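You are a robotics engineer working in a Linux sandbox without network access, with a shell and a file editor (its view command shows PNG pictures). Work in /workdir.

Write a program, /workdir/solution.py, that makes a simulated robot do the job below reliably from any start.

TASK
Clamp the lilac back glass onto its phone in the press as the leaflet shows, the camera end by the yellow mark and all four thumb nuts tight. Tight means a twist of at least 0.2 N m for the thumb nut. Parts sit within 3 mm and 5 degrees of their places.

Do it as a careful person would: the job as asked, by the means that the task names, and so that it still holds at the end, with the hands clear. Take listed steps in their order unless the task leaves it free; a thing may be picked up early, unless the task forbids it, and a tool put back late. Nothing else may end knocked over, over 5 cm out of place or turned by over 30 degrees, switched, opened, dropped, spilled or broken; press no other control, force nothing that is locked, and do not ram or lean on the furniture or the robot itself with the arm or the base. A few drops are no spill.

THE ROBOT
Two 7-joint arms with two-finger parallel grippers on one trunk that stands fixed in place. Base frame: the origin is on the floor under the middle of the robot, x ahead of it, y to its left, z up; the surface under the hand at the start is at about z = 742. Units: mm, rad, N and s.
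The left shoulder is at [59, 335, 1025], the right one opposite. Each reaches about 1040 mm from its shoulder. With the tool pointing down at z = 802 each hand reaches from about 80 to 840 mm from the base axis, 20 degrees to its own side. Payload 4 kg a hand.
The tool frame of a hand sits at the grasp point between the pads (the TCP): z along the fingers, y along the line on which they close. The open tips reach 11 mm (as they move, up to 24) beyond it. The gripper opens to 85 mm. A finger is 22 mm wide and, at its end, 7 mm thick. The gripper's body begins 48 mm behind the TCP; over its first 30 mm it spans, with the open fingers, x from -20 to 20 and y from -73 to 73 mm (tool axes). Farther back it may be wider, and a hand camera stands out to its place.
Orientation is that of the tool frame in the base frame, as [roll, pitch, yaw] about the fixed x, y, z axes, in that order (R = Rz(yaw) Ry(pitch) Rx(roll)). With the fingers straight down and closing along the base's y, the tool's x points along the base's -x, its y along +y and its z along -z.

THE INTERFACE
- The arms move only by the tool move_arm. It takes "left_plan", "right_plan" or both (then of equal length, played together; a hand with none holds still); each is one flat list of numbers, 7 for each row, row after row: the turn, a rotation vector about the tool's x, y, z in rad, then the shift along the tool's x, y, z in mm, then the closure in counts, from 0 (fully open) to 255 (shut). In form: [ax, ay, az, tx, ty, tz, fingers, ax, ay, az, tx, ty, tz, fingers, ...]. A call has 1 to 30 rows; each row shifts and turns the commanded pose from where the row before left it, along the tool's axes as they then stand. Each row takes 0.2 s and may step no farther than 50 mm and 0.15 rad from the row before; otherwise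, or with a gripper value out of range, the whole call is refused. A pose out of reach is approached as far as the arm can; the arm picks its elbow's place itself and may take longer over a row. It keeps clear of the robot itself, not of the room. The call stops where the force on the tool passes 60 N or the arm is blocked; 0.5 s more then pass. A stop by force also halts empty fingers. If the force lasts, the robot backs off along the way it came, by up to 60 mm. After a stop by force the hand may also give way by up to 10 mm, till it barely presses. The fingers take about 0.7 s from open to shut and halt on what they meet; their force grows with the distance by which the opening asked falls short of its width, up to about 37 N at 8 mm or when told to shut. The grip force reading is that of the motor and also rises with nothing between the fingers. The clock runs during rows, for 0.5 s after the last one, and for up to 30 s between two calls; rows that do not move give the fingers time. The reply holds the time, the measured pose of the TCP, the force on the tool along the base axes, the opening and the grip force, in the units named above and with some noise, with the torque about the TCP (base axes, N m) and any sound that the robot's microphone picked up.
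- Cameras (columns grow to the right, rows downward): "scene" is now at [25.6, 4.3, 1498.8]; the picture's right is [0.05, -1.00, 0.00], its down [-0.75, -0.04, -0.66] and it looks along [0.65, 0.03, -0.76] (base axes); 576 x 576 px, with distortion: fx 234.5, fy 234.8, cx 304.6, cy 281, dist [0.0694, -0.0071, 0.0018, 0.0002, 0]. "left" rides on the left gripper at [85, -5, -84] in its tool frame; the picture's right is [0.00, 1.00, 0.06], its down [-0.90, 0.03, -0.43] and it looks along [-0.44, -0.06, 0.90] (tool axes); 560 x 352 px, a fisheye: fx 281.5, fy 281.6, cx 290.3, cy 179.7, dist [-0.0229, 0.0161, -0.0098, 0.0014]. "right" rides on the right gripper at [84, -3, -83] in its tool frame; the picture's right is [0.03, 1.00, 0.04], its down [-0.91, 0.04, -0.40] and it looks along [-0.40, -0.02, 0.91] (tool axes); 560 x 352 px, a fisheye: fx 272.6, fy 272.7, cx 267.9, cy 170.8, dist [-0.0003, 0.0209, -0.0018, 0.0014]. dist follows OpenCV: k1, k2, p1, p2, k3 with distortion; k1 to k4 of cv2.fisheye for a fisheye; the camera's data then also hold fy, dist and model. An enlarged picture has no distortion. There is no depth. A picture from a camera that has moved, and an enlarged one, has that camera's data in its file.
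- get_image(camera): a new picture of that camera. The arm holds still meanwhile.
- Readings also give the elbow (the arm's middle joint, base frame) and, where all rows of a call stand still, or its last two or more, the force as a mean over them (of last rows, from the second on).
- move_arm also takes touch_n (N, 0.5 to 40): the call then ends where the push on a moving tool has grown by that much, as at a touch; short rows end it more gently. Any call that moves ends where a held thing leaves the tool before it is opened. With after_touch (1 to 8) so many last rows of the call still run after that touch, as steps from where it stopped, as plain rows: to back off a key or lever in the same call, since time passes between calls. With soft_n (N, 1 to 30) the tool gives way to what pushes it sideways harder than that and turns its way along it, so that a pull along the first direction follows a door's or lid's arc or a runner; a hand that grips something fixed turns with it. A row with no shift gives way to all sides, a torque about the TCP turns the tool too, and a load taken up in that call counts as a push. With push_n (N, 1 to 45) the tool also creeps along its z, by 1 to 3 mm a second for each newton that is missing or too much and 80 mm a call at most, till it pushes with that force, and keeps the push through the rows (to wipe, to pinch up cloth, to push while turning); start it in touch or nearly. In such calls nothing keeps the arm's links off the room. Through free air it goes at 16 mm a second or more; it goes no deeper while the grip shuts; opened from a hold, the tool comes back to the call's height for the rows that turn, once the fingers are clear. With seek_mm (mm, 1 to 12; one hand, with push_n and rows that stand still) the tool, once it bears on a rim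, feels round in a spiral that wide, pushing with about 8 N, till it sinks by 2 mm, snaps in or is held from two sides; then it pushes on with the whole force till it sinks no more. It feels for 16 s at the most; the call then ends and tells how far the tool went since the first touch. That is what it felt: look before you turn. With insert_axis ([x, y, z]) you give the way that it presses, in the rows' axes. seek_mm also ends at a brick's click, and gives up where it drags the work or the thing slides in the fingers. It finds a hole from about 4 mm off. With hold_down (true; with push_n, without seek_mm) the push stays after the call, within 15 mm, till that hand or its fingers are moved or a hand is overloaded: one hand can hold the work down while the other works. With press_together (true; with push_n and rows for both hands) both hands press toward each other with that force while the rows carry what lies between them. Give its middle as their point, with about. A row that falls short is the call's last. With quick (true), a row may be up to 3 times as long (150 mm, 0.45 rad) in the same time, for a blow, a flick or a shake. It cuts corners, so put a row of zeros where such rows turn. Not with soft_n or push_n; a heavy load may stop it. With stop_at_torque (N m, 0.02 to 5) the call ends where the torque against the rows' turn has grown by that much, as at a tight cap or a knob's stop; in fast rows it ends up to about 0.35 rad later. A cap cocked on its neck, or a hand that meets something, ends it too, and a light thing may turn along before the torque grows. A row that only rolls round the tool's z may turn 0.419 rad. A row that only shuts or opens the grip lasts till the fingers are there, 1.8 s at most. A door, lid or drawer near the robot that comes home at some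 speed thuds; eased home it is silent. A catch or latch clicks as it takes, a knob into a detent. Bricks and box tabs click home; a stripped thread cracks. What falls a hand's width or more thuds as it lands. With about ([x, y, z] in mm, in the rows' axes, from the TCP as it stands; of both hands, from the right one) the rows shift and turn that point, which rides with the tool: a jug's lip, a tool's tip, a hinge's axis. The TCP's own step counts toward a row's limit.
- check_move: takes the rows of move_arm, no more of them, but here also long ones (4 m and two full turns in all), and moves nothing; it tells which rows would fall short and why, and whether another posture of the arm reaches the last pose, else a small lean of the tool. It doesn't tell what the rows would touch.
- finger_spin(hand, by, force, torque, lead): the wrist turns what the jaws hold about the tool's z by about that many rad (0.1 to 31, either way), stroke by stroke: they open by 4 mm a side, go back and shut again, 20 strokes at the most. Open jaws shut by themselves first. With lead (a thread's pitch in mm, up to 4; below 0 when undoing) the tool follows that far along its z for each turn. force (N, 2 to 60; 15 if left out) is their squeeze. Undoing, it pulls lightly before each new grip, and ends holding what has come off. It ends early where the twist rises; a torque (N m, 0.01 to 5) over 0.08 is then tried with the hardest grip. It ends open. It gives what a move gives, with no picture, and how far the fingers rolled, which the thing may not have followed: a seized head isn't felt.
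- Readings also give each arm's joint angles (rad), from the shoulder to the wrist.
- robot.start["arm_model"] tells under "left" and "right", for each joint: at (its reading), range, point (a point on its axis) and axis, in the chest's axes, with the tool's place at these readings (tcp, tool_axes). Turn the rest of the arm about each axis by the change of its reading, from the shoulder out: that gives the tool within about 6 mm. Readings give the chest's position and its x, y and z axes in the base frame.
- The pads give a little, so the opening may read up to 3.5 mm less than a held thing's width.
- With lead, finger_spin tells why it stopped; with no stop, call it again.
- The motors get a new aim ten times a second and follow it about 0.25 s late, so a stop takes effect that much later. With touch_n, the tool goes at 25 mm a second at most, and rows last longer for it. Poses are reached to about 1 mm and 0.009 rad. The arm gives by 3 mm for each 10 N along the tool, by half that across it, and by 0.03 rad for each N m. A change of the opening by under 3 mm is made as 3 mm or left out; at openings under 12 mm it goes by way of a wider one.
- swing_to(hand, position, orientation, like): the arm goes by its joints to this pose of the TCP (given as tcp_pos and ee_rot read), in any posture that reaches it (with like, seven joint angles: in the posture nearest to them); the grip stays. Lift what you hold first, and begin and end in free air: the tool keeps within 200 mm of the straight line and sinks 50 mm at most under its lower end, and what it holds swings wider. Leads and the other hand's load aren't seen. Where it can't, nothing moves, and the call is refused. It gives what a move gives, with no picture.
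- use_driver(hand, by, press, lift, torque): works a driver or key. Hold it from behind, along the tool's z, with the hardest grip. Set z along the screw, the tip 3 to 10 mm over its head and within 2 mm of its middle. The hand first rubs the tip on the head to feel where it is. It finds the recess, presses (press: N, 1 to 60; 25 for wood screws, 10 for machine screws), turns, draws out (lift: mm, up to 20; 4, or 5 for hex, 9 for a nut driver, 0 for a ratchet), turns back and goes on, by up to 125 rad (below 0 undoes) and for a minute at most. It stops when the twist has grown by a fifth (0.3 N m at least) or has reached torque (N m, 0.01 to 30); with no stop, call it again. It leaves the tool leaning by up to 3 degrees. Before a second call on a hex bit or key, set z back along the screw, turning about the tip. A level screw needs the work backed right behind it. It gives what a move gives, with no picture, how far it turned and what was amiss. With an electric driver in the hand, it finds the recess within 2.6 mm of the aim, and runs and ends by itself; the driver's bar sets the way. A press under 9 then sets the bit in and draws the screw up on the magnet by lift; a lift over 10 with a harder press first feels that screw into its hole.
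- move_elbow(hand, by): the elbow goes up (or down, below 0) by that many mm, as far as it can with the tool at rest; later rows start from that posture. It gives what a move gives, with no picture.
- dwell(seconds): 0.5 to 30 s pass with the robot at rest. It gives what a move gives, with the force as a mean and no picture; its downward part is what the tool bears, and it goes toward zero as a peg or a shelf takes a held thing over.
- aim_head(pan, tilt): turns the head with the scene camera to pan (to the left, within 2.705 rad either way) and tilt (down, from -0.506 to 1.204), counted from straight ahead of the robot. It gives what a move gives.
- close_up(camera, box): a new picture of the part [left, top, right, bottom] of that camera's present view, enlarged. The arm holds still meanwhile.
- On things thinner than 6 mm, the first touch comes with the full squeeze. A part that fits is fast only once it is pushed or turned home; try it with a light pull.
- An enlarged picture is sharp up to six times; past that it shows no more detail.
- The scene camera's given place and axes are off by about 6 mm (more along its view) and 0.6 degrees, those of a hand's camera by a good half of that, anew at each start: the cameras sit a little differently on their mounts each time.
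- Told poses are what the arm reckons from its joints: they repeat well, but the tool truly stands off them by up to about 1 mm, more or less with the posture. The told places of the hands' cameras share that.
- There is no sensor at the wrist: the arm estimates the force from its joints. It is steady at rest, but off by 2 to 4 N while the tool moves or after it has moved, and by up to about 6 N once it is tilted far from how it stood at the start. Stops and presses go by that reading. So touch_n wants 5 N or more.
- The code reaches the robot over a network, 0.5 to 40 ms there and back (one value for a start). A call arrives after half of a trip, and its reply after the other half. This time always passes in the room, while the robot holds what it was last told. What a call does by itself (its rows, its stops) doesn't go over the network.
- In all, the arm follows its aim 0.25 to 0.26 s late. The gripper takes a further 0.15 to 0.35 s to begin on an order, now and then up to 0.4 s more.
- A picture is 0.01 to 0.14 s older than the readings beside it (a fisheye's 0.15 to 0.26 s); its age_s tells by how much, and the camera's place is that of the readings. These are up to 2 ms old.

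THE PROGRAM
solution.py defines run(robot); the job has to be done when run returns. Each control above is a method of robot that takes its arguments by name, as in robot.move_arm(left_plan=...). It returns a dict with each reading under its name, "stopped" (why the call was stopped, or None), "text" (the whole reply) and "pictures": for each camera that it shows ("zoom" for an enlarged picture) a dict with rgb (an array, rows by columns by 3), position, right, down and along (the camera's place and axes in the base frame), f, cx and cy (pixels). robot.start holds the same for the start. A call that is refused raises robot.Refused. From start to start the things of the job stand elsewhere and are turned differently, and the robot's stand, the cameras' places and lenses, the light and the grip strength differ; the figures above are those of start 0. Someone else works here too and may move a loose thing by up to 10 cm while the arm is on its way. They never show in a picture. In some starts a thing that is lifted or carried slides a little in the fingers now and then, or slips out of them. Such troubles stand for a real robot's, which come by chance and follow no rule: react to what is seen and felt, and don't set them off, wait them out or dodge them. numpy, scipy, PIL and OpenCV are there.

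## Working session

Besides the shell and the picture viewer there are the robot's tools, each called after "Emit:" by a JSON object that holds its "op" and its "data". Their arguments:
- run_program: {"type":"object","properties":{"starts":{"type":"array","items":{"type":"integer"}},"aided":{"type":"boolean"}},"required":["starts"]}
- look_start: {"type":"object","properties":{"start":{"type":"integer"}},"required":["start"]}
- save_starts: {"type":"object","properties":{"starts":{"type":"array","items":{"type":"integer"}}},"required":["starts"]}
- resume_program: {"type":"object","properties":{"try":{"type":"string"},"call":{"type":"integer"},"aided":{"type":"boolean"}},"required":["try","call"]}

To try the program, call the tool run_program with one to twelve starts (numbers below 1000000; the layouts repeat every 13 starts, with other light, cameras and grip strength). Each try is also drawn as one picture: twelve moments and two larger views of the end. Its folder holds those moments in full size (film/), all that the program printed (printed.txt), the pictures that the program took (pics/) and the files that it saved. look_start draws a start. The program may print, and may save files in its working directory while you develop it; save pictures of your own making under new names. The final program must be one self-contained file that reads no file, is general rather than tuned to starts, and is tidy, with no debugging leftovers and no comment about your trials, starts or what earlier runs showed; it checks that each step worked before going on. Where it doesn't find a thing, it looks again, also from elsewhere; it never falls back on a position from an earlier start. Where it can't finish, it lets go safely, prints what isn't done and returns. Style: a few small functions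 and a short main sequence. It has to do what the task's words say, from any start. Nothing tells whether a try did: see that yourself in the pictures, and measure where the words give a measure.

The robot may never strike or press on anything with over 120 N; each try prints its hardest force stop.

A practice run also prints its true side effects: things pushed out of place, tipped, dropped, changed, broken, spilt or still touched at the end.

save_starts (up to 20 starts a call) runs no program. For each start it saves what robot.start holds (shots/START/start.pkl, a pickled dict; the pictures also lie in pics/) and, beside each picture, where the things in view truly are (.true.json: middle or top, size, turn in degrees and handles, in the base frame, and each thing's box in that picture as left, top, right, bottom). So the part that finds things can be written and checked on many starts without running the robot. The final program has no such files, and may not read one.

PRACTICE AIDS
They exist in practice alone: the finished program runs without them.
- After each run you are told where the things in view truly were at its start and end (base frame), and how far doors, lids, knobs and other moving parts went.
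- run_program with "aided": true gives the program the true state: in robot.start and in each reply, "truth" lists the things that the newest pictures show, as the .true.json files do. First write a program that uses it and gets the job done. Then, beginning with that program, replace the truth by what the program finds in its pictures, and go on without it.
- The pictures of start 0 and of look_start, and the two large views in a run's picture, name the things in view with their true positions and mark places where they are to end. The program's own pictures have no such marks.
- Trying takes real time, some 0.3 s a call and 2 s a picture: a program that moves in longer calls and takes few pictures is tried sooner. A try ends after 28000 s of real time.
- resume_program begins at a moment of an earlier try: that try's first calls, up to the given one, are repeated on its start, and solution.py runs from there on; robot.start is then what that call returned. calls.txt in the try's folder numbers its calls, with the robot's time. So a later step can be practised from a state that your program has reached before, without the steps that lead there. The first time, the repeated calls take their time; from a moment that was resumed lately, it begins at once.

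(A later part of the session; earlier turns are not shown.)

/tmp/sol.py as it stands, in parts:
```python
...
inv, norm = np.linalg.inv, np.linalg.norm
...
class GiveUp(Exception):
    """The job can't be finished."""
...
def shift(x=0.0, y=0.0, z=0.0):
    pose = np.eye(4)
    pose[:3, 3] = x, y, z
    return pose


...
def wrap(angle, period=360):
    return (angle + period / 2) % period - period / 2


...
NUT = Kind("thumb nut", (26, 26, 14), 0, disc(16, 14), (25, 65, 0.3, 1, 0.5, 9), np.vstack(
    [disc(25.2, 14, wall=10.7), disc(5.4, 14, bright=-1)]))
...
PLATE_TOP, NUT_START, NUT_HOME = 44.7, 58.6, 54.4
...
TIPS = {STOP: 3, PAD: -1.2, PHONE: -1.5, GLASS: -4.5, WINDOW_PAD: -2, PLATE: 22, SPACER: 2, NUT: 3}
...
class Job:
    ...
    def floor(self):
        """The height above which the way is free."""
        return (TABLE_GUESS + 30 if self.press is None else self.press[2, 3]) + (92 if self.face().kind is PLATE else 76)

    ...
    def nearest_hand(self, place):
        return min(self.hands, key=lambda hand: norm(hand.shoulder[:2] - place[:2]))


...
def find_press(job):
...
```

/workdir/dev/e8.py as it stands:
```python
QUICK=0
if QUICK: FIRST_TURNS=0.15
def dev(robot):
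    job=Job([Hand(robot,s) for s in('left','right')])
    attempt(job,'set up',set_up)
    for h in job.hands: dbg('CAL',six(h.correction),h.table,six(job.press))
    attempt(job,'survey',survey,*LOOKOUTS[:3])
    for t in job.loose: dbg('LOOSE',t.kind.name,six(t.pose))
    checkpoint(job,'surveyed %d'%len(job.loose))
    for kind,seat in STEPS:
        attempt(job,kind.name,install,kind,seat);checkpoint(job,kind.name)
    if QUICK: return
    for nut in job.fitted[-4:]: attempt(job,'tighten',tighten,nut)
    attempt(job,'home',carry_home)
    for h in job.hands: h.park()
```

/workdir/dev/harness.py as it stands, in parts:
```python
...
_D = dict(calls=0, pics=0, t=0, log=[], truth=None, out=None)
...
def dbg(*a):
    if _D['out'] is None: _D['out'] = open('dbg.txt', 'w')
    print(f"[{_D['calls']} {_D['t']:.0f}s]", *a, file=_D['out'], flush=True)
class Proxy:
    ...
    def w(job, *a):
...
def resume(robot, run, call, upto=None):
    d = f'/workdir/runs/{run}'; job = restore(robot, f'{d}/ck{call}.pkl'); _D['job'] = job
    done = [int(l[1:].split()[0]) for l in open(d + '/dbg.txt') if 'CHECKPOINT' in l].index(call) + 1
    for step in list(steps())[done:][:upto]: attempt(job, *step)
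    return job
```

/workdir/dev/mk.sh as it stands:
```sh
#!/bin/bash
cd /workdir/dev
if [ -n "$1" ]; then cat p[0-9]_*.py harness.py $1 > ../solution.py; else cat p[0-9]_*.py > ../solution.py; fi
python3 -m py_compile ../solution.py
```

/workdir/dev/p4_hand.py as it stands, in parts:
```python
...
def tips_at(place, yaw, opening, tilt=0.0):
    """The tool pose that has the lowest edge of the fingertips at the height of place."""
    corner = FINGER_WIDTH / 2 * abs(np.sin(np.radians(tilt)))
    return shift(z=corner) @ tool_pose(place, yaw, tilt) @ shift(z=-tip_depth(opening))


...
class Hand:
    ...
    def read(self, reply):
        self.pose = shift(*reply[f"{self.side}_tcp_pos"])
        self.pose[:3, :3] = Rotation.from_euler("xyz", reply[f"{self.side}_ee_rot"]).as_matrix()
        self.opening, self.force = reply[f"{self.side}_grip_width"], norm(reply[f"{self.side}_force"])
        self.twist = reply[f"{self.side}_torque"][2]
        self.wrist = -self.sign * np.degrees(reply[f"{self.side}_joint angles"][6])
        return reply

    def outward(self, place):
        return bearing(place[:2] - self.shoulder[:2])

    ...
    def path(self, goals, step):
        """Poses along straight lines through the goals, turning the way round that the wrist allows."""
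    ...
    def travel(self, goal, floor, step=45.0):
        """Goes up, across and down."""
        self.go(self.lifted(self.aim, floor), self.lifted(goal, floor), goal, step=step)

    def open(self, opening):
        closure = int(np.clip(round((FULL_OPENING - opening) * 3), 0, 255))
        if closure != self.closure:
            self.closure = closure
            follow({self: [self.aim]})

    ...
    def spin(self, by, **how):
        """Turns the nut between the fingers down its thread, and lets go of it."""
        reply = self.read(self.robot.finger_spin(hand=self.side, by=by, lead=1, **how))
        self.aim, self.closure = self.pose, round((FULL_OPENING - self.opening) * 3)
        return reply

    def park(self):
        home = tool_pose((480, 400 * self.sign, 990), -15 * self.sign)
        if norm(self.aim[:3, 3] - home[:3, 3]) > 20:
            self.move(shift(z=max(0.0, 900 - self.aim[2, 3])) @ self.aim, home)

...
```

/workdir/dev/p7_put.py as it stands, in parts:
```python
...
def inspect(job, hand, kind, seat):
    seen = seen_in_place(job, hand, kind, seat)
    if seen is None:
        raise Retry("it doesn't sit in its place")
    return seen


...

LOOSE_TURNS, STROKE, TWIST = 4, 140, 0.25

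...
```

```bash
cd /workdir/dev; cat p6_pick.py harness.py e12.py e13.py
```

```text
# ---------------------------------------------------------------- finding a way

def nearness(job, points, without=None):
    """For each thing that stands about and each point: their level distance, and how far the point
    lies beneath the thing's top."""
    things = [thing for thing in job.loose if thing is not without] + [Thing(PRESS, job.press)]
    things += [Thing(thing.kind, job.press @ thing.pose) for thing in job.fitted]
    boxes = [body(thing.kind, thing.pose) for thing in things] + [body(GLASS, shift(z=-7) @ pose) for pose in job.rack]
    boxes += [(thing.pose, (KNOB_WIDTH / 2, KNOB_WIDTH / 2, KNOB_TOP)) for thing in things if thing.kind is PLATE]
    boxes += [(job.press @ shift(*at), (3, 3, STUD_TOP if at in STUDS else 32)) for at in STUDS + SIDE_PINS + END_PINS]
    table = shift(job.edge + 900, 0, job.press[2, 3] - 2.5), (900, 900, 0)
    poses, halves = map(np.array, zip(*boxes, table))
    local = (points - poses[:, None, :3, 3]) @ poses[:, :3, :3]
    return norm(np.maximum(np.abs(local) - halves[:, None], 0)[..., :2], axis=2), halves[:, 2:] - local[..., 2]


def room(job, points, without=None):
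    """The least level distance of these points from anything that stands higher than they do."""
    gaps, depths = nearness(job, points, without)
    return gaps[depths >= 0].min(initial=99)


def route(job, hand, goal, radius, free):
    """Poses on the way to goal on which a disc of this radius passes over the least that stands higher
    than free. Each is at the height of what has to be cleared there."""
    ends = np.array([hand.aim[:2, 3], goal[:2, 3]])
    low, high = ends.min(axis=0) - 180, ends.max(axis=0) + 180
    cells = np.vstack([ends, np.mgrid[low[0]:high[0]:15, low[1]:high[1]:15].reshape(2, -1).T])
    gaps, depths = nearness(job, np.c_[cells, np.full(len(cells), free)])
    rise, tree = np.max(depths * (gaps < radius), axis=0, initial=0), KDTree(cells)
    costs = tree.sparse_distance_matrix(tree, 34).multiply(1 + rise / 8 + 10 * (cells[:, 0] < TABLE_FRONT + 50))
    following, way = dijkstra(costs.tocsr(), indices=1, return_predecessors=True)[1], [0]
    while way[-1] != 1:
        way.append(following[way[-1]])
    turning = [hand.aim] + hand.path([goal], 8)
    turning = [turning[round(index)] for index in np.linspace(0, len(turning) - 1, len(way))]
    places = np.c_[cells[way], free + maximum_filter1d(rise[way], 3)]
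    return [shift(*place - pose[:3, 3]) @ pose for place, pose in zip(places, turning)]


def carry(job, hand, goal):
    """Carries the load low over the bench, and round tall things rather than over them."""
    way = route(job, hand, goal, np.hypot(*hand.load.kind.size[:2]) / 2 + 32, job.mat() + 17)
    hand.go(hand.lifted(hand.aim, way[0][2, 3] + 10), *[hand.lifted(pose, pose[2, 3] + 10) for pose in way[1:]], goal, step=36)


def fingers(pose, opening):
    """Points round the two fingers, a little above their tips."""
    return apply(pose, [(x, side * (opening / 2 + out), tip_depth(opening) - 1)
                        for x in (-11, 0, 11) for side in (1, -1) for out in (-2, 7)])


def bulk(pose, opening):
    """Points on the links of the fingers, on the palm and on the camera."""
    return apply(pose, [(x, side * y, z) for side in (1, -1) for x, y, z in (
        (-17, opening / 2 + 25, -18), (17, opening / 2 + 25, -18), (-20, 65, -48), (20, 65, -48), (85, 18, -66))])


# ---------------------------------------------------------------- picking up

LEAN_LIMIT = 25                                 # how far the tool may lean while it puts a part in
PINCHES = (0, -12, 12, -28, -40, 36)            # where along its length a flat part may be taken
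BETWEEN_PINS = (-30.5, 15.5)                    # where the fingers then pass between the side pins


def tried(job, pose):
    return sum(apart(pose, other) < 8 and abs(wrap(yaw_of(pose) - yaw_of(other), 180)) < 25 for other in job.failed)


def easiest(hand, load, pose):
    """Of the poses in which the held part looks the same as in this one, the easiest on the wrist."""
    period = load.kind.period or 1
    return pose @ turn(z=-period * round(hand.roll(pose @ inv(load.pose)) / period))


def serves(job, hand, load, seat):
    """Whether a part that is held like this can go into its seat."""
    end = easiest(hand, load, job.press @ seat) @ inv(load.pose)
    awkward = load.kind.toppled or load.crosswise or not BETWEEN_PINS[0] < inv(load.pose)[0, 3] < BETWEEN_PINS[1]
    return not awkward and lean(end) < LEAN_LIMIT and hand.reaches(shift(z=HOVER) @ end)


def grasps(job, thing, pose, seat):
    """The ways to take a thing that lies at this pose, each as its cost, the hand and the tool pose."""
    kind = thing.kind
    yaws = (90, 270) if kind is PLATE else range(0, 360, 180 if kind in FLAT else 90 if kind.period else 15)
    tilts = [0] if kind in FLAT else range(-20 * kind.toppled, 50, 4)
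    for hand, yaw, along in product(job.hands, yaws, PINCHES if kind in FLAT else (0,)):
        load = Load(kind, turn(z=yaw))
        tilted = ((tilt, pose @ tips_at((along, 0, TIPS.get(kind, 0.5)), yaw, load.width, tilt)) for tilt in tilts)
        tilt, grasp = next(((tilt, grasp) for tilt, grasp in tilted
                            if hand.approaches(grasp) and room(job, bulk(grasp, load.wide), thing) > 2), (0, None))
        if grasp is None:
            continue
        load.pose, gap = inv(grasp) @ pose, room(job, fingers(grasp, load.wide), thing)
        rolls = hand.roll(grasp), hand.roll(easiest(hand, load, job.press @ seat) @ inv(load.pose))
        cost = np.abs(rolls).max() + 0.2 * np.ptp(rolls) + 15 * max(0, 14 - gap) + 12 * (tilt - tilts[0]) + 3 * abs(along)
        cost += 300 * (not serves(job, hand, load, seat)) + 400 * (kind.toppled and not load.rolls)
        if kind not in FLAT or (gap > 1 and not tried(job, grasp)):
            yield cost + 400 * (gap < 1) + 300 * tried(job, grasp), hand, grasp


def confirm(job, hand, thing, pose):
    """Looks at a loose thing again from just above a tool pose. Gives that pose corrected."""
    job.use(hand).travel(pose @ shift(z=-HOVER), job.floor())
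    hand.open(FULL_OPENING)
    kinds, level, found = family(thing.kind), job.level(thing.pose), []
    view = hand.look(thing.pose[:, 3], max(thing.kind.size) / 2 + 30)
    if abs(level - thing.pose[2, 3]) < 6 and lean(thing.pose) < (3 if thing.kind.large else 10):
        found = detect(kinds, view, np.r_[thing.pose[:2, 3], level], 25, 0.1)
    found = found or detect(kinds, view, thing.pose[:3, 3], 25, 6, slant=10)
    job.loose.remove(thing)
    if not found or job.is_fitted(found[0]):
        survey(job, thing.pose[:2, 3])
        raise Replan
    spin = yaw_of(thing.pose) - yaw_of(found[0].pose)
    before, thing.pose = thing.pose, found[0].pose @ turn(z=spin - wrap(spin, 180) * bool(thing.kind.period))
    if found[0].kind is not thing.kind or norm(rotvec(inv(before) @ thing.pose)) > 15:
        job.note(found[0])
        raise Replan
    return thing.pose @ inv(before) @ pose


def grip(job, hand, thing, grasp):
    """Brings the fingers down beside the thing, takes it and lifts it."""
    load = Load(thing.kind, inv(grasp) @ thing.pose)
    hand.open(load.wide)
    job.failed.append(grasp)
    hand.go(grasp @ shift(z=-(30 if load.kind is PLATE or load.kind.toppled else 20)))
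    if hand.move(grasp, step=5, touch_n=9) and hand.pose[2, 3] > grasp[2, 3] + 3:
        raise Retry("the fingers met something beside it")
    held = inv(hand.pose) @ thing.pose
    hand.open(load.width - 9)
    if not hand.holds(load):
        raise Retry("it isn't between the fingers")
    job.failed.pop()
    hand.load = Load(load.kind, shift(y=-held[1, 3]) @ held)
    if load.kind in FLAT and job.on_rack(thing.pose) and lean(thing.pose) < 1:
        job.rack.append(thing.pose)
    hand.move(shift(z=4) @ hand.aim, shift(z=4) @ hand.aim @ shift(z=-22), step=13)


def pusher(job, thing, heading):
    """The hand, tool pose and opening for sliding a flat part toward heading: the fingertips go on top
    of the glass, and behind the edge of the others."""
    hand, on_top = job.nearest_hand(thing.pose[:, 3]), thing.kind is GLASS
    side = 90 if on_top else 90 * round((heading + 180 - yaw_of(thing.pose)) / 90)
    edge, depth = thing.kind.size[:2] if side % 180 else thing.kind.size[1::-1]
    back, behind = apply(thing.pose @ turn(z=side), [(0 if on_top else depth / 2 + out, 0, 0.8) for out in (0, 17)])
    opening = 0.35 * edge
    yaw = hand.outward(behind) + wrap(yaw_of(thing.pose) + side - hand.outward(behind), 180)
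    tilted = (tips_at((*behind[:2], back[2]), yaw, opening, tilt) for tilt in range(0, 55, 3))
    return hand, next(filter(hand.approaches, tilted), None), opening


def lanes(job, thing, seat):
    """The ways to slide a flat part till it can be taken, each as its cost and the shift."""
    rails = [bearing((pose - thing.pose)[:, 3]) for pose in job.rack[:1] if job.on_rack(thing.pose)]
    flat = thing.pose if lean(thing.pose) < 3 else upright((*thing.pose[:2, 3], job.mat()), yaw_of(thing.pose))
    for heading in rails or range(0, 360, 15):
        hand, start, opening = pusher(job, thing, heading)
        if start is None:
            continue
        cost = 3 * abs(wrap(heading - yaw_of(thing.pose), 90)) + 300 * tried(job, start)
        cost += 100 * max(0, 3 - room(job, fingers(start, opening), thing))
        grips = [np.inf] * 2
        for distance in range(10, 260, 10):
            way = apply(turn(z=heading), (distance, 0, 0))
            pose = shift(*way) @ flat
            cost += 5 + 8 * max(0, 6 - room(job, footprint(thing.kind, pose), thing))
            grips.append(min((option[0] for option in grasps(job, thing, pose, seat)), default=np.inf))
            if pose[0, 3] > TABLE_FRONT + 40:
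                yield cost + min(max(grips[-3:]), 1e4 - distance * 10), way


def slide(job, thing, seat):
    """Slides a flat part over what it lies on, and looks where it has got to."""
    _, way = min(lanes(job, thing, seat), key=lambda lane: lane[0], default=(0, None))
    if way is None:
        raise Retry("it lies out of reach")
    hand, start, opening = pusher(job, thing, bearing(way))
    start = confirm(job, hand, thing, start)
    job.failed.append(start)
    hand.open(opening)
    hand.go(start @ shift(z=-15))
    if thing.kind is GLASS:
        hand.move(start, step=3)
        hand.move(start, start, shift(*way) @ start, step=5, push_n=6)
    elif not hand.move(start, step=3, touch_n=8) or hand.pose[2, 3] < start[2, 3] + 2:
        hand.move(shift(*way) @ hand.aim, step=5, touch_n=15)
        hand.move(shift(*-4 * way / norm(way)) @ hand.aim)
    hand.move(hand.aim @ shift(z=-HOVER))
    survey(job, thing.pose[:2, 3] + way[:2])


def feel_edge(job, hand, y):
    """How far ahead the table's front edge is."""
    probe = tips_at((TABLE_FRONT - 70, y, hand.table - 8), 0, FULL_OPENING)
    job.use(hand).travel(shift(z=25) @ probe, job.floor())
    hand.open(FULL_OPENING)
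    if hand.move(probe, step=5, touch_n=8) or not hand.move(shift(140) @ probe, step=4, touch_n=7):
        raise Retry("the table's edge can't be felt")
    edge = hand.pose[0, 3] + FINGER_WIDTH / 2
    hand.move(shift(-15) @ hand.aim)
    return edge


def drag_to_edge(job, glass):
    """Drags the glass toward the table's front edge, camera end last. Once it is lined up there, it
    goes part way over, so that the fingers can get beneath it."""
    hand = job.nearest_hand(glass.pose[:, 3])
    goal, along, opening = shift(TABLE_FRONT + 95, job.press[1, 3] + 200 * hand.sign), 0, FULL_OPENING
    if glass.pose[0, 3] < goal[0, 3] + 30 and abs(glass.pose[1, 3] - goal[1, 3]) < 30 and abs(yaw_of(glass.pose)) < 5:
        job.edge = feel_edge(job, hand, glass.pose[1, 3])
        goal, along, opening = shift(job.edge + 12, glass.pose[1, 3]), 16, 18
    press = min((tips_at((along, 0, 1), yaw, opening) for yaw in (90, -90)),
                key=lambda pose: max(abs(hand.roll(at @ pose)) for at in (glass.pose, goal)))
    start = confirm(job, hand, glass, glass.pose @ press)
    start = tool_pose(start[:, 3], yaw_of(start))
    hand.open(opening)
    hand.go(shift(z=15 + lean(glass.pose)) @ start)
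    hand.move(shift(z=-5) @ start, step=3, touch_n=6)
    way = route(job, hand, goal @ press, 66, job.mat())
    hand.move(hand.aim, *[shift(z=hand.aim[2, 3] - pose[2, 3]) @ pose for pose in way], step=8, push_n=9)
    hand.move(shift(z=30) @ hand.aim, step=10)
    survey(job, goal[:2, 3])


def rests(job, hand):
    """The tool poses in which the load could be put down. A toppled part gets a quarter roll on the
    open table, and the glass goes back on the rack."""
    load, places = hand.load, list(product(range(440, 700, 20), range(-280, 281, 20), [job.mat()]))
    if load.kind.toppled:
        places = list(product((410, 445, 480), [job.press[1, 3] / 2 + 265 * hand.sign], [job.mat()]))
    if load.rolls:
        return [tips_at(place, -90 * hand.sign, load.width, 65) for place in places]
    spots = job.rack * (load.kind is GLASS) or [upright(place, yaw_of(job.press)) for place in places]
    return [easiest(hand, load, spot @ turn(z=flip)) @ inv(load.pose) for spot in spots for flip in (0, 180)]


def set_down(job, hand):
    """Puts what the hand holds on a free place within easy reach."""
    load = hand.load
    rest = min(rests(job, hand), key=lambda pose: 1e4 * (not hand.approaches(pose)) + apart(pose, job.press)
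               + abs(hand.roll(pose)) / 4 - 20 * min(30, room(job, footprint(load.kind, pose @ load.pose))))
    carry(job, hand, tool_pose(rest[:3, 3] + [0, 0, 50], yaw_of(rest)) if load.rolls else shift(z=15) @ rest)
    hand.go(shift(z=30 if load.rolls else 15) @ rest)
    hand.move(shift(z=-3) @ rest, step=3, touch_n=8)
    hand.open(load.wide)
    hand.load = None
    hand.move(shift(z=50) @ hand.aim if load.rolls else hand.aim @ shift(z=-HOVER), step=20)
    pose = rest @ load.pose
    standing = upright((*body(load.kind, pose)[0][:2, 3], job.mat()), yaw_of(rest) + 90)
    job.loose.append(Thing(family(load.kind)[0], standing) if load.rolls else Thing(load.kind, pose))


def find(job, kind):
    """The loose parts of this kind, or those of them that lie on the press. If none is known, the
    whole bench is searched for one."""
    places = sorted(product(range(420, 900, 200), range(-300, 500, 200)), key=lambda at: norm(at - job.busy.pose[:2, 3]))
    looks = [partial(survey, job, at) for at in LOOKOUTS] + [partial(hunt, job, kind, at) for at in places]
    while True:
        things = [thing for thing in job.loose if thing.kind in family(kind)]
        if things:
            return [thing for thing in things if job.on_press(thing.pose)] or things
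        if not looks:
            raise GiveUp(f"no {kind.name} is to be seen")
        looks.pop(0)()


def pick(job, kind, seat):
    """Picks up a part of this kind so that it can go into its seat, if need be after moving it."""
    for _ in range(10):
        things = find(job, kind)
        options = [(*option, thing) for thing in things for option in grasps(job, thing, thing.pose, seat)]
        with suppress(Replan):
            if options:
                _, hand, grasp, thing = min(options, key=lambda option: option[0])
                grip(job, hand, thing, confirm(job, hand, thing, grasp))
                if serves(job, hand, hand.load, seat):
                    return hand
                set_down(job, hand)
            elif kind is GLASS and not job.on_rack(things[0].pose):
                drag_to_edge(job, things[0])
            else:
                slide(job, things[0], seat)
    raise Retry("it can't be taken as it lies")




# ======== DEV HARNESS
import pickle as _pk, time as _tm, sys as _sys, traceback as _tb
np.set_printoptions(suppress=True, linewidth=170, precision=1)
_D = dict(calls=0, pics=0, t=0, log=[], truth=None, out=None)
def six(p): return np.r_[p[:3, 3], Rotation.from_matrix(p[:3, :3]).as_euler('xyz', degrees=True)]
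def kname(k): return k.name + str(k.period) * k.toppled
def dbg(*a):
    if _D['out'] is None: _D['out'] = open('dbg.txt', 'w')
    print(f"[{_D['calls']} {_D['t']:.0f}s]", *a, file=_D['out'], flush=True)
class Proxy:
    def __init__(s, r): s.r = r; s.start = r.start; s.Refused = r.Refused
    def __getattr__(s, n):
        if n.startswith('__'): raise AttributeError(n)
        def call(**k):
            r = _D['hook'](s.r, n, k) if _D.get('hook') else getattr(s.r, n)(**k); _D['calls'] += 1; _D['t'] = r.get('t', _D['t']); _D['last'] = r
            if r.get('pictures'): _D['pics'] += 1
            if r.get('truth') and r.get('pictures'): _D['truth'] = r['truth']
            if n not in ('close_up', 'get_image'):
                side = k.get('hand') or ('left' if 'left_plan' in k else 'right')
                extra = [l for l in r['text'].split('\n') if not l.startswith(('left_', 'right_', 'chest', 't:', 'head', 'left joints', 'right joints'))]
                dbg('  .', n[:4], side[0], np.array(r[side + '_tcp_pos']), np.degrees(r[side + '_ee_rot']), 'w', r[side + '_grip_width'], r[side + '_gripper_force'], 'F', r[side + '_force'], 'Tz', r[side + '_torque'][2], 'q', np.array(r[side + '_joint angles'])[[2, 4, 5, 6]], {a: b for a, b in k.items() if 'plan' not in a} or '', *extra)
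            return r
        return call
_look, _refine = Hand.look, refine
def look(self, *a, **k):
    v = _look(self, *a, **k); v.n = _D['pics']; v.truth = _D['truth']; v.tool = self.pose; v.side = self.side; v.opening = self.opening
    _D['log'].append(('view', v.n, {a: b for a, b in v.__dict__.items() if a != 'rgb'})); return v
Hand.look = look
def refine(kind, guess, view, spread, *a, **k):
    p, q = _refine(kind, guess, view, spread, *a, **k); by = _sys._getframe(1).f_code.co_name
    _D['log'].append(('fit', view.n, dict(kind=kname(kind), guess=guess, pose=p, q=q, spread=spread, by=by, boxes=list(view.boxes))))
    T = [t for t in view.truth or [] if all(w in t['name'] for w in kind.name.split())]
    T = min(T, key=lambda t: norm(np.array(t['centre'][:2]) - p[:2, 3])) if T else None
    (q > .55 or by != 'candidates') and dbg(f'fit#{view.n}', by, kname(kind), six(p), f'q={q:.2f}', 'd', six(inv(guess) @ p), *(('true', T['centre'][:2], T['foot_top_z'][0], T['yaw'], T['tilt']) if T else ()))
    return p, q
_find_stud = find_stud
def find_stud(view, top):
    p = _find_stud(view, top); dbg(f'stud#{view.n}', p, 'd', p - top); _D['log'].append(('stud', view.n, dict(top=top, seen=p))); return p
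_print = print
def print(*a, **k):
    _print(*a, **k)
    if 'file' not in k: dbg('PRINT', *a)
def checkpoint(job, name):
    dbg('CHECKPOINT', name)
    class P(_pk.Pickler):
        def persistent_id(s, o):
            if isinstance(o, Proxy): return 'robot'
            if isinstance(o, Kind): return kname(o)
            if isinstance(o, type) and o.__name__ in ('Hand', 'Job', 'Thing', 'Load'): return o.__name__
    with open(f"ck{_D['calls']}.pkl", 'wb') as f: P(f).dump(job)
def restore(robot, path):
    class U(_pk.Unpickler):
        def persistent_load(s, i):
            return robot if i == 'robot' else globals().get(i) or [k for k in globals().values() if isinstance(k, Kind) and kname(k) == i][0]
    return U(open(path, 'rb')).load()
def traced(name):
    fn = globals()[name]
    def w(job, *a):
        _D['job'] = job; t = _tm.process_time()
        dbg('>>', name, *[f'{kname(x.kind)} {six(x.pose)}' if isinstance(x, Thing) else x.name if isinstance(x, Kind) else x for x in a if isinstance(x, (Thing, str, Kind))])
        r = fn(job, *a)
        if name == 'attempt': checkpoint(job, a[0])
        if name == 'hunt':
            dbg('HUNTED', f'{_tm.process_time() - t:.0f}s', *[f'{kname(x.kind)} {six(x.pose)}' for x in job.loose if x.kind.name == a[0].name])
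            dbg('HTRUE', *[(x['centre'][:2], x['foot_top_z'][0], x['yaw'], x['tilt']) for x in _D['truth'] or [] if all(w in x['name'].split() for w in a[0].name.split())])
        return r
    globals()[name] = w
for _n in 'attempt hunt confirm slide drag_to_edge set_down lower_in haul find_press'.split(): traced(_n)
_run = globals().get('run')
def run(robot):
    _D['t0'] = _tm.time()
    try: dev(Proxy(robot))
    except Exception: print(_tb.format_exc()[-130:]); dbg(_tb.format_exc())
    finally: _pk.dump(_D['log'], open('log.pkl', 'wb')); print('real', round(_tm.time() - _D['t0']))
def tru(robot, name, near=None, cam='scene'):
    T = [t for t in robot.get_image(camera=cam)['truth'] if name in t['name']]
    t = min(T, key=lambda t: norm(np.array(t['centre'][:2]) - near[:2])) if near is not None else T[0]
    dbg('TRUE', t['name'], t['centre'], t['foot_top_z'], t['yaw'], t['tilt'], {k: v for k, v in t.items() if k not in ('name', 'centre', 'foot_top_z', 'yaw', 'tilt', 'size', 'box')})
    return upright((*t['centre'][:2], t['foot_top_z'][0]), t['yaw'])
def resume(robot, run, call, upto=None):
    d = f'/workdir/runs/{run}'; job = restore(robot, f'{d}/ck{call}.pkl'); _D['job'] = job
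    done = [int(l[1:].split()[0]) for l in open(d + '/dbg.txt') if 'CHECKPOINT' in l].index(call) + 1
    for step in list(steps())[done:][:upto]: attempt(job, *step)
    return job
def nuts(job,tag):
    T=job.robot.get_image(camera=job.busy.side)['truth'];b=[t for t in T if 'base' in t['name']][0]
    dbg('NUTS',tag,b['centre'],b['yaw'],b['tilt'],[(int(wrap(t['yaw']-b['yaw'])),t['foot_top_z'][0]-b['foot_top_z'][0]) for t in T if 'nut' in t['name']])
_ppb=put_press_back
def put_press_back(job):
    find_press(job);nuts(job,'before');_ppb(job);nuts(job,'after')
def dev(robot):
    job=resume(robot,'025_start25',473)
    if len(job.fitted)<15: return
    nut=min(job.fitted[-4:],key=lambda n:(job.press@n.pose)[0,3]);h=job.nearest_hand((job.press@nut.pose)[:,3])
    p=np.r_[inspect(job,h,NUT,shift(z=2)@nut.pose)[:2,3],h.table+2+NUT_HOME+3]
    h.open(37);h.travel(tips_at(p,h.outward(p),26),job.floor(),step=20);h.open(0);dbg('RAMP')
    for d in [2]*4+[-3]*6+[-8]*6+[4]*18: h.move(h.aim@turn(z=d),rest=2)
    h.open(40);h.park()
def nuts(job,tag):
    T=job.robot.get_image(camera=job.busy.side)['truth'];b=[t for t in T if 'base' in t['name']][0]
    dbg('NUTS',tag,b['centre'],b['yaw'],b['tilt'],[(int(wrap(t['yaw']-b['yaw'])),t['foot_top_z'][0]-b['foot_top_z'][0]) for t in T if 'nut' in t['name']])
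_ppb=put_press_back
def put_press_back(job):
    find_press(job);nuts(job,'before');_ppb(job);nuts(job,'after')
def dev(robot):
    job=resume(robot,'025_start25',473,1)
    def sp(h,by,**k):
        r=h.spin(by,**k);w=r['stopped'] or '';return f"{r['fingers rolled']:.1f}/{r['strokes']}"+('T' if 'asked' in w else w[-9:])
    for rnd in range(3):
        dbg('RES round',rnd,[sp(straddle(job,n),2.5,torque=.3,force=f) for n,f in zip(job.fitted[-4:],(15,60,60,15))])
    for n in job.fitted[-4:]:
        h=straddle(job,n)
        dbg('RES tight',[sp(h,by,torque=t,force=f) for by,t,f in((1,.25,15),(1,.25,60),(2.5,.25,60),(1,.35,60),(1,.3,6))])
    attempt(job,'back',put_press_back)
    for h in job.hands: h.park()
```

```bash
cd /workdir; grep -E "RES|NUTS" runs/027_start25/dbg.txt | cut -c1-220; grep " fing " runs/027_start25/dbg.txt | cut -c1-420 | sed -n '1,8p'; cat dev/fake.py | head -100
```

```text
[39 1324s] RES round 0 ['2.5/2', '2.5/2', '2.5/2', '2.5/2']
[65 1418s] RES round 1 ['2.5/2', '2.5/2', '2.5/2', '1.8/3 0.22 N m']
[89 1518s] RES round 2 ['2.5/2', '2.5/2', '2.5/3', '0.7/2T']
[101 1591s] RES tight ['0.3/2T', '0.0/2T', '0.0/2T', '0.0/2T', '1.0/1']
[112 1662s] RES tight ['0.4/2T', '0.0/2T', '0.0/2T', '1.0/1', '0.2/2T']
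[122 1736s] RES tight ['0.0/2T', '0.0/2T', '0.0/2T', '0.0/2T', '0.0/2T']
[132 1812s] RES tight ['0.0/2T', '0.0/2T', '0.0/2T', '0.0/2T', '0.0/2T']
[136 1816s] NUTS before [500.0, -9.0, 766.0] -116.0 0 [(76, 54.0), (65, 54.0), (56, 54.0), (-14, 54.0)]
[8 1193s]   . fing r [427.4 -62.6 819.8] [-179.6    0.3 -173.9] w 40.0 0.1 F [0.0, 0.1, 1.1] Tz 0.0 q [ 0.9 -0.7  0.9 -3. ] {'hand': 'right', 'by': np.float64(25.132741228718345), 'lead': 1} fingers rolled: 17.453 strokes: 6
[9 1237s]   . fing r [428.  -63.  818.8] [-179.9   -0.3  -74. ] w 39.3 0.1 F [-1.2, -0.3, -0.7] Tz 0.13 q [ 0.4 -0.3  0.8 -1.6] {'hand': 'right', 'by': np.float64(7.679741228718336), 'lead': 1} fingers rolled: 7.679 strokes: 4
[17 1260s]   . fing l [498.3  81.2 817.7] [-179.9    0.2 -103.1] w 39.3 0.1 F [-2.1, -0.9, -1.2] Tz 0.36 q [-0.5  0.4  0.9  0.9] {'hand': 'left', 'by': 2.5, 'lead': 1, 'torque': 0.3, 'force': 15} fingers rolled: 2.496 strokes: 2
[24 1280s]   . fing r [502.9 -99.5 817. ] [180.   -0.1 -45.3] w 39.3 0.0 F [-1.5, -1.6, 1.0] Tz 0.08 q [ 0.1 -0.1  0.8 -1.2] {'hand': 'right', 'by': 2.5, 'lead': 1, 'torque': 0.3, 'force': 60} fingers rolled: 2.496 strokes: 2
[31 1301s]   . fing l [573.8  44.5 817.9] [ 179.9    0.1 -102.5] w 39.3 0.0 F [-1.4, -1.6, -1.6] Tz 0.29 q [-0.5  0.4  1.1  1. ] {'hand': 'left', 'by': 2.5, 'lead': 1, 'torque': 0.3, 'force': 60} fingers rolled: 2.496 strokes: 2
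[39 1324s]   . fing r [427.5 -62.2 816.9] [180.    0.1 -37. ] w 39.3 0.1 F [-1.7, -1.4, 1.0] Tz 0.15 q [ 0.  -0.   0.7 -1.2] {'hand': 'right', 'by': 2.5, 'lead': 1, 'torque': 0.3, 'force': 15} fingers rolled: 2.496 strokes: 2
[45 1344s]   . fing l [498.6  81.4 817. ] [ 179.9   -0.5 -102.9] w 39.3 0.0 F [-1.9, -1.2, -2.9] Tz 0.16 q [-0.5  0.4  0.9  0.9] {'hand': 'left', 'by': 2.5, 'lead': 1, 'torque': 0.3, 'force': 15} fingers rolled: 2.496 strokes: 2
[52 1366s]   . fing r [502.4 -99.1 816.3] [-179.9    0.   -44.9] w 39.3 0.0 F [-1.4, -0.9, -1.7] Tz 0.08 q [ 0.1 -0.1  0.8 -1.2] {'hand': 'right', 'by': 2.5, 'lead': 1, 'torque': 0.3, 'force': 60} fingers rolled: 2.496 strokes: 2
"""kinematic smoke test: python3 fake.py [slip_probability] [n]"""
import pickle,json,glob,sys,traceback,random,io,contextlib
src=''.join(open(f).read() for f in sorted(glob.glob('/workdir/dev/p[0-9]_*.py')));open('/tmp/sol.py','w').write(src)
exec(compile(src,'/tmp/sol.py','exec'))
def dbg(*a):pass
def six(p):return 0
def checkpoint(*a):pass
if 'run' not in globals(): exec(open('/workdir/dev/e8.py').read());run=dev
ALL=(PRESS,STOP,PAD,PHONE,GLASS,WINDOW_PAD,PLATE,SPACER,NUT)
class Fake:
    class Refused(Exception):pass
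    def __init__(s,n,p):
        s.start=pickle.load(open(f'/workdir/shots/{n}/start.pkl','rb'));s.p=p;s.calls=0
        T=json.load(open(f'/workdir/shots/{n}/pics/000_scene.true.json'));T=T if isinstance(T,list) else T['things']
        s.T=[Thing([k for k in ALL if all(w in t['name'].split() for w in k.name.split())][0],upright((*t['centre'][:2],t['foot_top_z'][0]),t['yaw'])) for t in T]
        s.press=s.T[0];s.table=s.press.pose[2,3]-2
        s.H={x:Hand(s,x) for x in('left','right')};s.held={'left':[],'right':[]}
    def reply(s,stop=None,text=''):
        r=dict(stopped=stop,text=text,pictures={},t=0);s.calls+=1
        for x,h in s.H.items(): r.update({x+'_tcp_pos':h.pose[:3,3].tolist(),x+'_ee_rot':Rotation.from_matrix(h.pose[:3,:3]).as_euler('xyz').tolist(),x+'_grip_width':float(h.opening),x+'_force':[0,0,0],x+'_torque':[0,0,.4*bool(s.held[x] and getattr(s,'tight',0))],x+'_joint angles':[0]*6+[-h.sign*np.radians(h.roll(h.pose))]})
        return r
    def settle(s,t,fell=0):
        l=inv(s.press.pose)@t.pose
        if t.kind.toppled and lean(t.pose)>50:
            c=body(t.kind,t.pose)[0];y=bearing(t.pose[:3,1]);k=t.kind
            t.kind=LYING_NUT if k is UPTURNED_NUT else UPTURNED_NUT if k is LYING_NUT and t.pose[2,0]<0 else family(k)[0]
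            t.pose=upright(c[:,3],bearing(-t.pose[:3,2]) if k is UPTURNED_NUT else y)
        if fell: t.kind=random.choice(family(t.kind))
        for k,seat in STEPS:
            if k is t.kind and apart(l,seat)<2: t.pose=shift(z=seat[2,3]-l[2,3])@t.pose;return
        rack=t.kind in FLAT and t.pose[1,3]>220 and t.pose[0,3]>600
        t.pose=upright((*t.pose[:2,3],s.table+(45 if abs(l[0,3])<95 and abs(l[1,3])<55 and t.kind is not PRESS else 16 if rack else 2*(t.pose[0,3]>590))),yaw_of(t.pose))
    def move_arm(s,left_plan=None,right_plan=None,**o):
        P={x:np.reshape(p,(-1,7)) for x,p in(('left',left_plan),('right',right_plan)) if p is not None};json.dumps([left_plan,right_plan,o])
        for x,rows in P.items():
            assert 1<=len(rows)<=30 and norm(rows[:,:3],axis=1).max()<=.15 and norm(rows[:,3:6],axis=1).max()<=50,'refused'
            h=s.H[x]
            for r in rows:
                old=h.pose;h.pose=h.pose@shift(*r[3:6])@turn(*np.degrees(r[:3]));ask=max(0,85.3-r[6]/3);tip=apply(h.pose,[0,0,tip_depth(h.opening)])
                if norm(apply(h.pose,[0,0,-WRIST_TO_TCP])-h.shoulder)>ARM_SPAN+12: h.pose=old;return s.reply(None,SHORT)
                if s.held[x] and ask>h.opening:
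                    if len(s.held[x])==1: s.settle(s.held[x][0][0])
                    s.held[x]=[]
                if not s.held[x]:
                    for t in s.T[::-1]:
                        l=apply(inv(t.pose),tip);w=6 if t.kind is PRESS else Load(t.kind,inv(h.pose)@t.pose).width
                        if ask<w<h.opening and (min(norm(l[:2]-STUDS,axis=1))<12 and l[2]<45 if t.kind is PRESS else abs(l[0])<(50 if t.kind in FLAT else 7) and abs(l[1])<7 and abs(l[2]-TIPS.get(t.kind,2)-2)<7):
                            on=[u for u in s.T if apart(u.pose,s.press.pose)<95] if t.kind is NUT and t.pose[2,3]>s.table+50 and t.pose[2,3]<s.table+57.5 else [t]
                            s.held[x]=[(u,inv(h.pose)@u.pose) for u in on];ask=w;break
                    h.opening=ask
                    for t in s.T:
                        l=apply(inv(t.pose),apply(old,[0,0,tip_depth(h.opening)]));d=(h.pose-old)[:3,3];m=apply(inv(t.pose),tip)
                        if t.kind is GLASS and 'push_n' in o and abs(l[0])<62 and abs(l[1])<29: z=t.pose[2,3];t.pose=h.pose@inv(old)@t.pose;t.pose[2,3]=z
                        elif t.kind in FLAT+(STOP,) and o.get('touch_n')==15 and l[2]<12 and abs(m[0])<t.kind.size[0]/2+11 and abs(m[1])<t.kind.size[1]/2+11: t.pose=shift(d[0],d[1])@t.pose
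                if s.held[x] and norm(r[3:6])<1e-6 and abs(r[2])>.01 and len(s.held[x])>1:
                    n=min([t for t in s.T if t.kind is NUT],key=lambda t:apart(t.pose,h.pose));s.tight=n.pose[2,3]-s.press.pose[2,3]<NUT_HOME-.3
                    if not s.tight: n.pose=shift(z=-r[2]/6.28)@n.pose
                    s.held[x]=[(u,inv(h.pose)@u.pose) for u,g in s.held[x]]
                    if s.tight and 'stop_at_torque' in o: return s.reply('torque')
                for t,g in s.held[x]: t.pose=h.pose@g
                if len(s.held[x])==1 and norm(r[3:6])>10 and random.random()<s.p: s.settle(s.held[x][0][0],1);s.held[x]=[];h.opening=max(0,85.3-r[6]/3);return s.reply('the held thing left the tool')
                l=apply(inv(s.press.pose),tip)
                if not s.held[x] and norm(l[:2])<25 and l[2]<16: h.pose=shift(z=16-l[2])@h.pose;return s.reply('touch')
                if tip[2]<s.table-8 and tip[0]>320: h.pose=old;return s.reply('touch')
        return s.reply()
    def close_up(s,camera,box):
        h=s.H[camera];f,c,_=h.lens;b=np.reshape(box,(2,2));a=(b.mean(0)-c)/f;p=h.pose@h.mount@turn(*np.degrees([-a[1],a[0],0]));json.dumps(box)
        return dict(pictures={'zoom':dict(rgb=np.zeros((560,560,3),np.uint8),position=p[:3,3],right=p[:3,0],down=p[:3,1],along=p[:3,2],f=280/np.tan((b[1]-b[0]).max()/2/f),cx=280,cy=280)})
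    def finger_spin(s,hand,by,**o):
        json.dumps([by,o]);s.H[hand].opening=40;s.spun=1;s.held[hand]=[]
        n=min([t for t in s.T if t.kind is NUT],key=lambda t:apart(t.pose,s.H[hand].pose));left=n.pose[2,3]-s.press.pose[2,3]-NUT_HOME;d=min(left,min(by,15)/6.28);n.pose=shift(z=-d)@n.pose
        r=s.reply('it turns too hard, at about 0.60 N m' if d==left else None,'stopped: it turns too hard, at about 0.60 N m'*bool(d==left));r['fingers rolled']=d*6.28;return r
def same(k,a,b): return b@turn(z=k.period*round(wrap(yaw_of(a)-yaw_of(b))/k.period) if k.period else yaw_of(a)-yaw_of(b))
def refine(kind,guess,view,spread,*a,**k):
    t=min([t for t in W.T if t.kind is kind],key=lambda t:norm((t.pose-guess)[:,3]),default=None)
    return (same(kind,guess,t.pose),.95) if t and norm((t.pose-guess)[:,3])<8 else (guess,.1)
def detect(kinds,view,place,radius,depth,offsets=((0,0,0),),slant=0):
    return sorted([Thing(t.kind,t.pose.copy()) for t in W.T if t.kind in kinds and any(norm(t.pose[:2,3]-p[:2])<radius and abs(t.pose[2,3]-p[2])<max(4,depth+2) for p in place[:3]+np.array(offsets)) and view.sees(apply(t.pose,t.kind.edges[:,:3])).mean()>.4],key=lambda t:apart(t.pose,shift(*place[:3])))
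def find_stud(view,top): return top
def one(i):
    global W
    random.seed(i);W=Fake(i%13,float(sys.argv[1]) if len(sys.argv)>1 else 0);out=io.StringIO();err=''
    try:
        with contextlib.redirect_stdout(out): run(W)
    except GiveUp as e: err='GIVEUP '+str(e)
    except Exception as e: err=' '.join(f'{x.name}:{x.lineno}' for x in traceback.extract_tb(e.__traceback__)[-4:])+' '+repr(e)[:90]
    ok=sum(any(t.kind is k and norm((inv(W.press.pose)@t.pose-seat)[:,3])<6 for t in W.T) for k,seat in STEPS)
    L=out.getvalue().strip().split('\n')
    M=sorted(set(l[:70] for l in L if "slipped" not in l and l and "Done" not in l))
    return f'{i}:{W.calls}/{sum("slipped" in l for l in L)}'+(f' placed {ok} {M[:4]} {err}\n' if M or err or ok<15 else ' ')
if __name__=='__main__':
    from multiprocessing import Pool
    for r in Pool(2).imap(one,range(int(sys.argv[2]) if len(sys.argv)>2 else 13)): print(r,end='')
```

```bash
cd /workdir; ls runs/025_start20 | head -30; ls runs/025_start20/film; ls runs | tail -8
```

```text
calls.txt
ck110.pkl
ck146.pkl
ck165.pkl
ck203.pkl
ck237.pkl
ck262.pkl
ck284.pkl
ck305.pkl
ck332.pkl
ck354.pkl
ck377.pkl
ck386.pkl
ck410.pkl
ck416.pkl
ck440.pkl
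ck448.pkl
ck472.pkl
ck478.pkl
ck51.pkl
ck66.pkl
ck87.pkl
dbg.txt
film
film.png
log.pkl
pics
printed.txt
solution.py
00_0s.png
01_52s.png
02_107s.png
03_223s.png
04_352s.png
05_548s.png
06_934s.png
07_1268s.png
08_1579s.png
09_1994s.png
10_2521s.png
11_3135s.png
023_start0
024_start2
025_start19
025_start20
025_start21
025_start25
026_start25
027_start25
```

View /workdir/runs/025_start20/film.png

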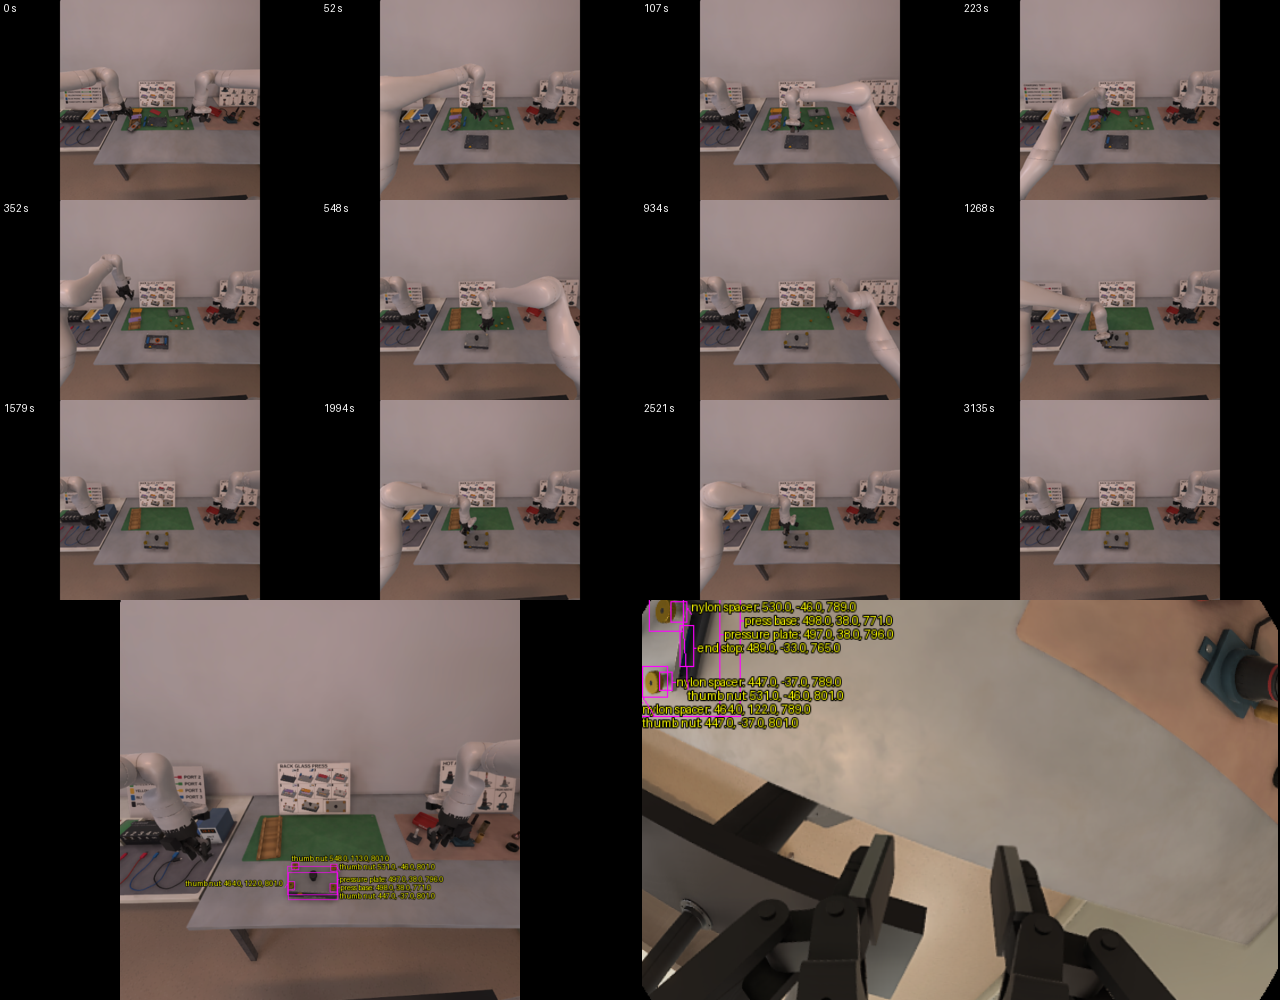

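```bash
cd /workdir/dev; cat ed.py; cat > /tmp/edit.py <<'EOF'
import sys; sys.path.insert(0,'/workdir/dev')
s=open('p7_put.py').read()
i=s.index('LOOSE_TURNS, STROKE')
s=s[:i]+'''LOOSE_TURNS, STROKE = 4, 2.5        # the turns for which a nut surely runs free, and the rad of each stroke after them
FIRM_TWIST, TEST_TWIST = 0.35, 0.23


def straddle(job, nut):
    """Looks for a nut on its stud and brings the open fingers of the nearer hand down round it."""
    hand = job.nearest_hand((job.press @ nut.pose)[:, 3])
    place = np.r_[inspect(job, hand, NUT, nut.pose)[:2, 3], hand.table + nut.pose[2, 3] + TIPS[NUT]]
    hand.open(NUT.size[0] + 11)
    hand.travel(tips_at(place, hand.outward(place) + np.degrees(STROKE) / 2, NUT.size[0]), job.floor(), step=20)
    return hand


def screw(hand, nut, by, **how):
    """Turns the nut between the fingers down its thread. Tells whether it held against the torque asked for."""
    reply = hand.spin(by, lead=1, **how)
    nut.pose = shift(z=max(-max(0.1, reply["fingers rolled"] / (2 * np.pi)), NUT_HOME - nut.pose[2, 3])) @ nut.pose
    return "torque asked" in (reply["stopped"] or "")


def start_nut(job):
    """Runs the newest nut most of the way down."""
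    nut = job.fitted[-1]
    hand = straddle(job, nut)
    while (turns := LOOSE_TURNS - NUT_START + nut.pose[2, 3]) > 0.1:
        screw(hand, nut, 2 * np.pi * turns)


def wrench(job, nut):
    """Turns a nut on by one firm stroke, and then tests whether it is tight."""
    hand = straddle(job, nut)
    firm = screw(hand, nut, STROKE, torque=FIRM_TWIST, force=60)
    return firm or screw(hand, nut, STROKE / 4, torque=TEST_TWIST, force=60)


def tighten(job):
    """Tightens the nuts crosswise and bit by bit, so that the plate stays level, and then goes over them all again."""
    for _ in range(2):
        slack = job.fitted[-4:]
        for _ in range(10):
            slack = [nut for nut in slack if not wrench(job, nut)]
    if slack:
        raise GiveUp("the nuts don't come tight")


'''
open('p7_put.py','w').write(s)
s=open('p4_hand.py').read()
s=s.replace('''        self.twist = reply[f"{self.side}_torque"][2]\n''','')
s=s.replace('''"""Turns the nut between the fingers down its thread, and lets go of it."""''','''"""Turns what is between the fingers, and lets go of it."""''')
s=s.replace("by=by, lead=1, **how","by=by, **how")
open('p4_hand.py','w').write(s)
s=open('harness.py').read()
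s=s.replace("def w(job, *a):","def w(job, *a, **k):").replace("r = fn(job, *a)","r = fn(job, *a, **k)")
open('harness.py','w').write(s)
s=open('fake.py').read()
s=s.replace("r=s.reply('it turns too hard, at about 0.60 N m' if d==left else None,'stopped: it turns too hard, at about 0.60 N m'*bool(d==left))","r=s.reply('the twist at the wrist rose to the torque asked for' if d==left else None)")
open('fake.py','w').write(s)
EOF
python3 /tmp/edit.py; python3 fake.py 0.015 26
cat > e14.py <<'EOF'
def nuts(job,tag):
    T=job.robot.get_image(camera=job.busy.side)['truth'];b=[t for t in T if 'base' in t['name']][0]
    dbg('NUTS',tag,b['centre'],b['yaw'],b['tilt'],[(int(wrap(t['yaw']-b['yaw'])),t['foot_top_z'][0]-b['foot_top_z'][0]) for t in T if 'nut' in t['name']])
_ppb=put_press_back
def put_press_back(job):
    find_press(job);nuts(job,'before');_ppb(job);nuts(job,'after')
_screw=screw
def screw(hand,nut,by,**k):
    r=_screw(hand,nut,by,**k);l=_D['last']
    T=hand.robot.get_image(camera=hand.side)['truth'];b=[t for t in T if 'base' in t['name']][0]
    t=min([t for t in T if 'nut' in t['name']],key=lambda t:norm(t['centre'][:2]-hand.pose[:2,3]))
    dbg('RES',nut.pose[:2,3],k,round(l['fingers rolled'],2),l['strokes'],(l['stopped'] or '')[-20:],'yaw',int(wrap(t['yaw']-b['yaw'])),b['yaw']);return r
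def dev(robot):
    job=resume(robot,'025_start25',473)
    for n in job.fitted[-4:]: screw(straddle(job,n),n,1,torque=.2,force=60)
    for h in job.hands: h.park()
EOF
./mk.sh e14.py
```

```text
def sub(f,a,b,n=1):
    s=open('/workdir/dev/'+f).read();assert s.count(a)>=1,(f,a);assert n==0 or s.count(a)==n,(f,a,s.count(a));open('/workdir/dev/'+f,'w').write(s.replace(a,b))
def between(f,a,b,new):
    s=open('/workdir/dev/'+f).read();i=s.index(a);j=s.index(b,i+1) if b else len(s);open('/workdir/dev/'+f,'w').write(s[:i]+new+s[j:])
0:411/4 1:544/10 2:454/5 3:444/4 4:436/4 5:441/5 6:445/5 7:423/4 8:375/2 9:573/12 10:388/3 11:435/4 12:454/6 13:606/10 14:429/3 15:460/6 16:457/7 17:459/6 18:453/4 19:418/5 20:534/9 21:433/5 22:449/5 23:385/2 24:444/4 25:380/2 
```

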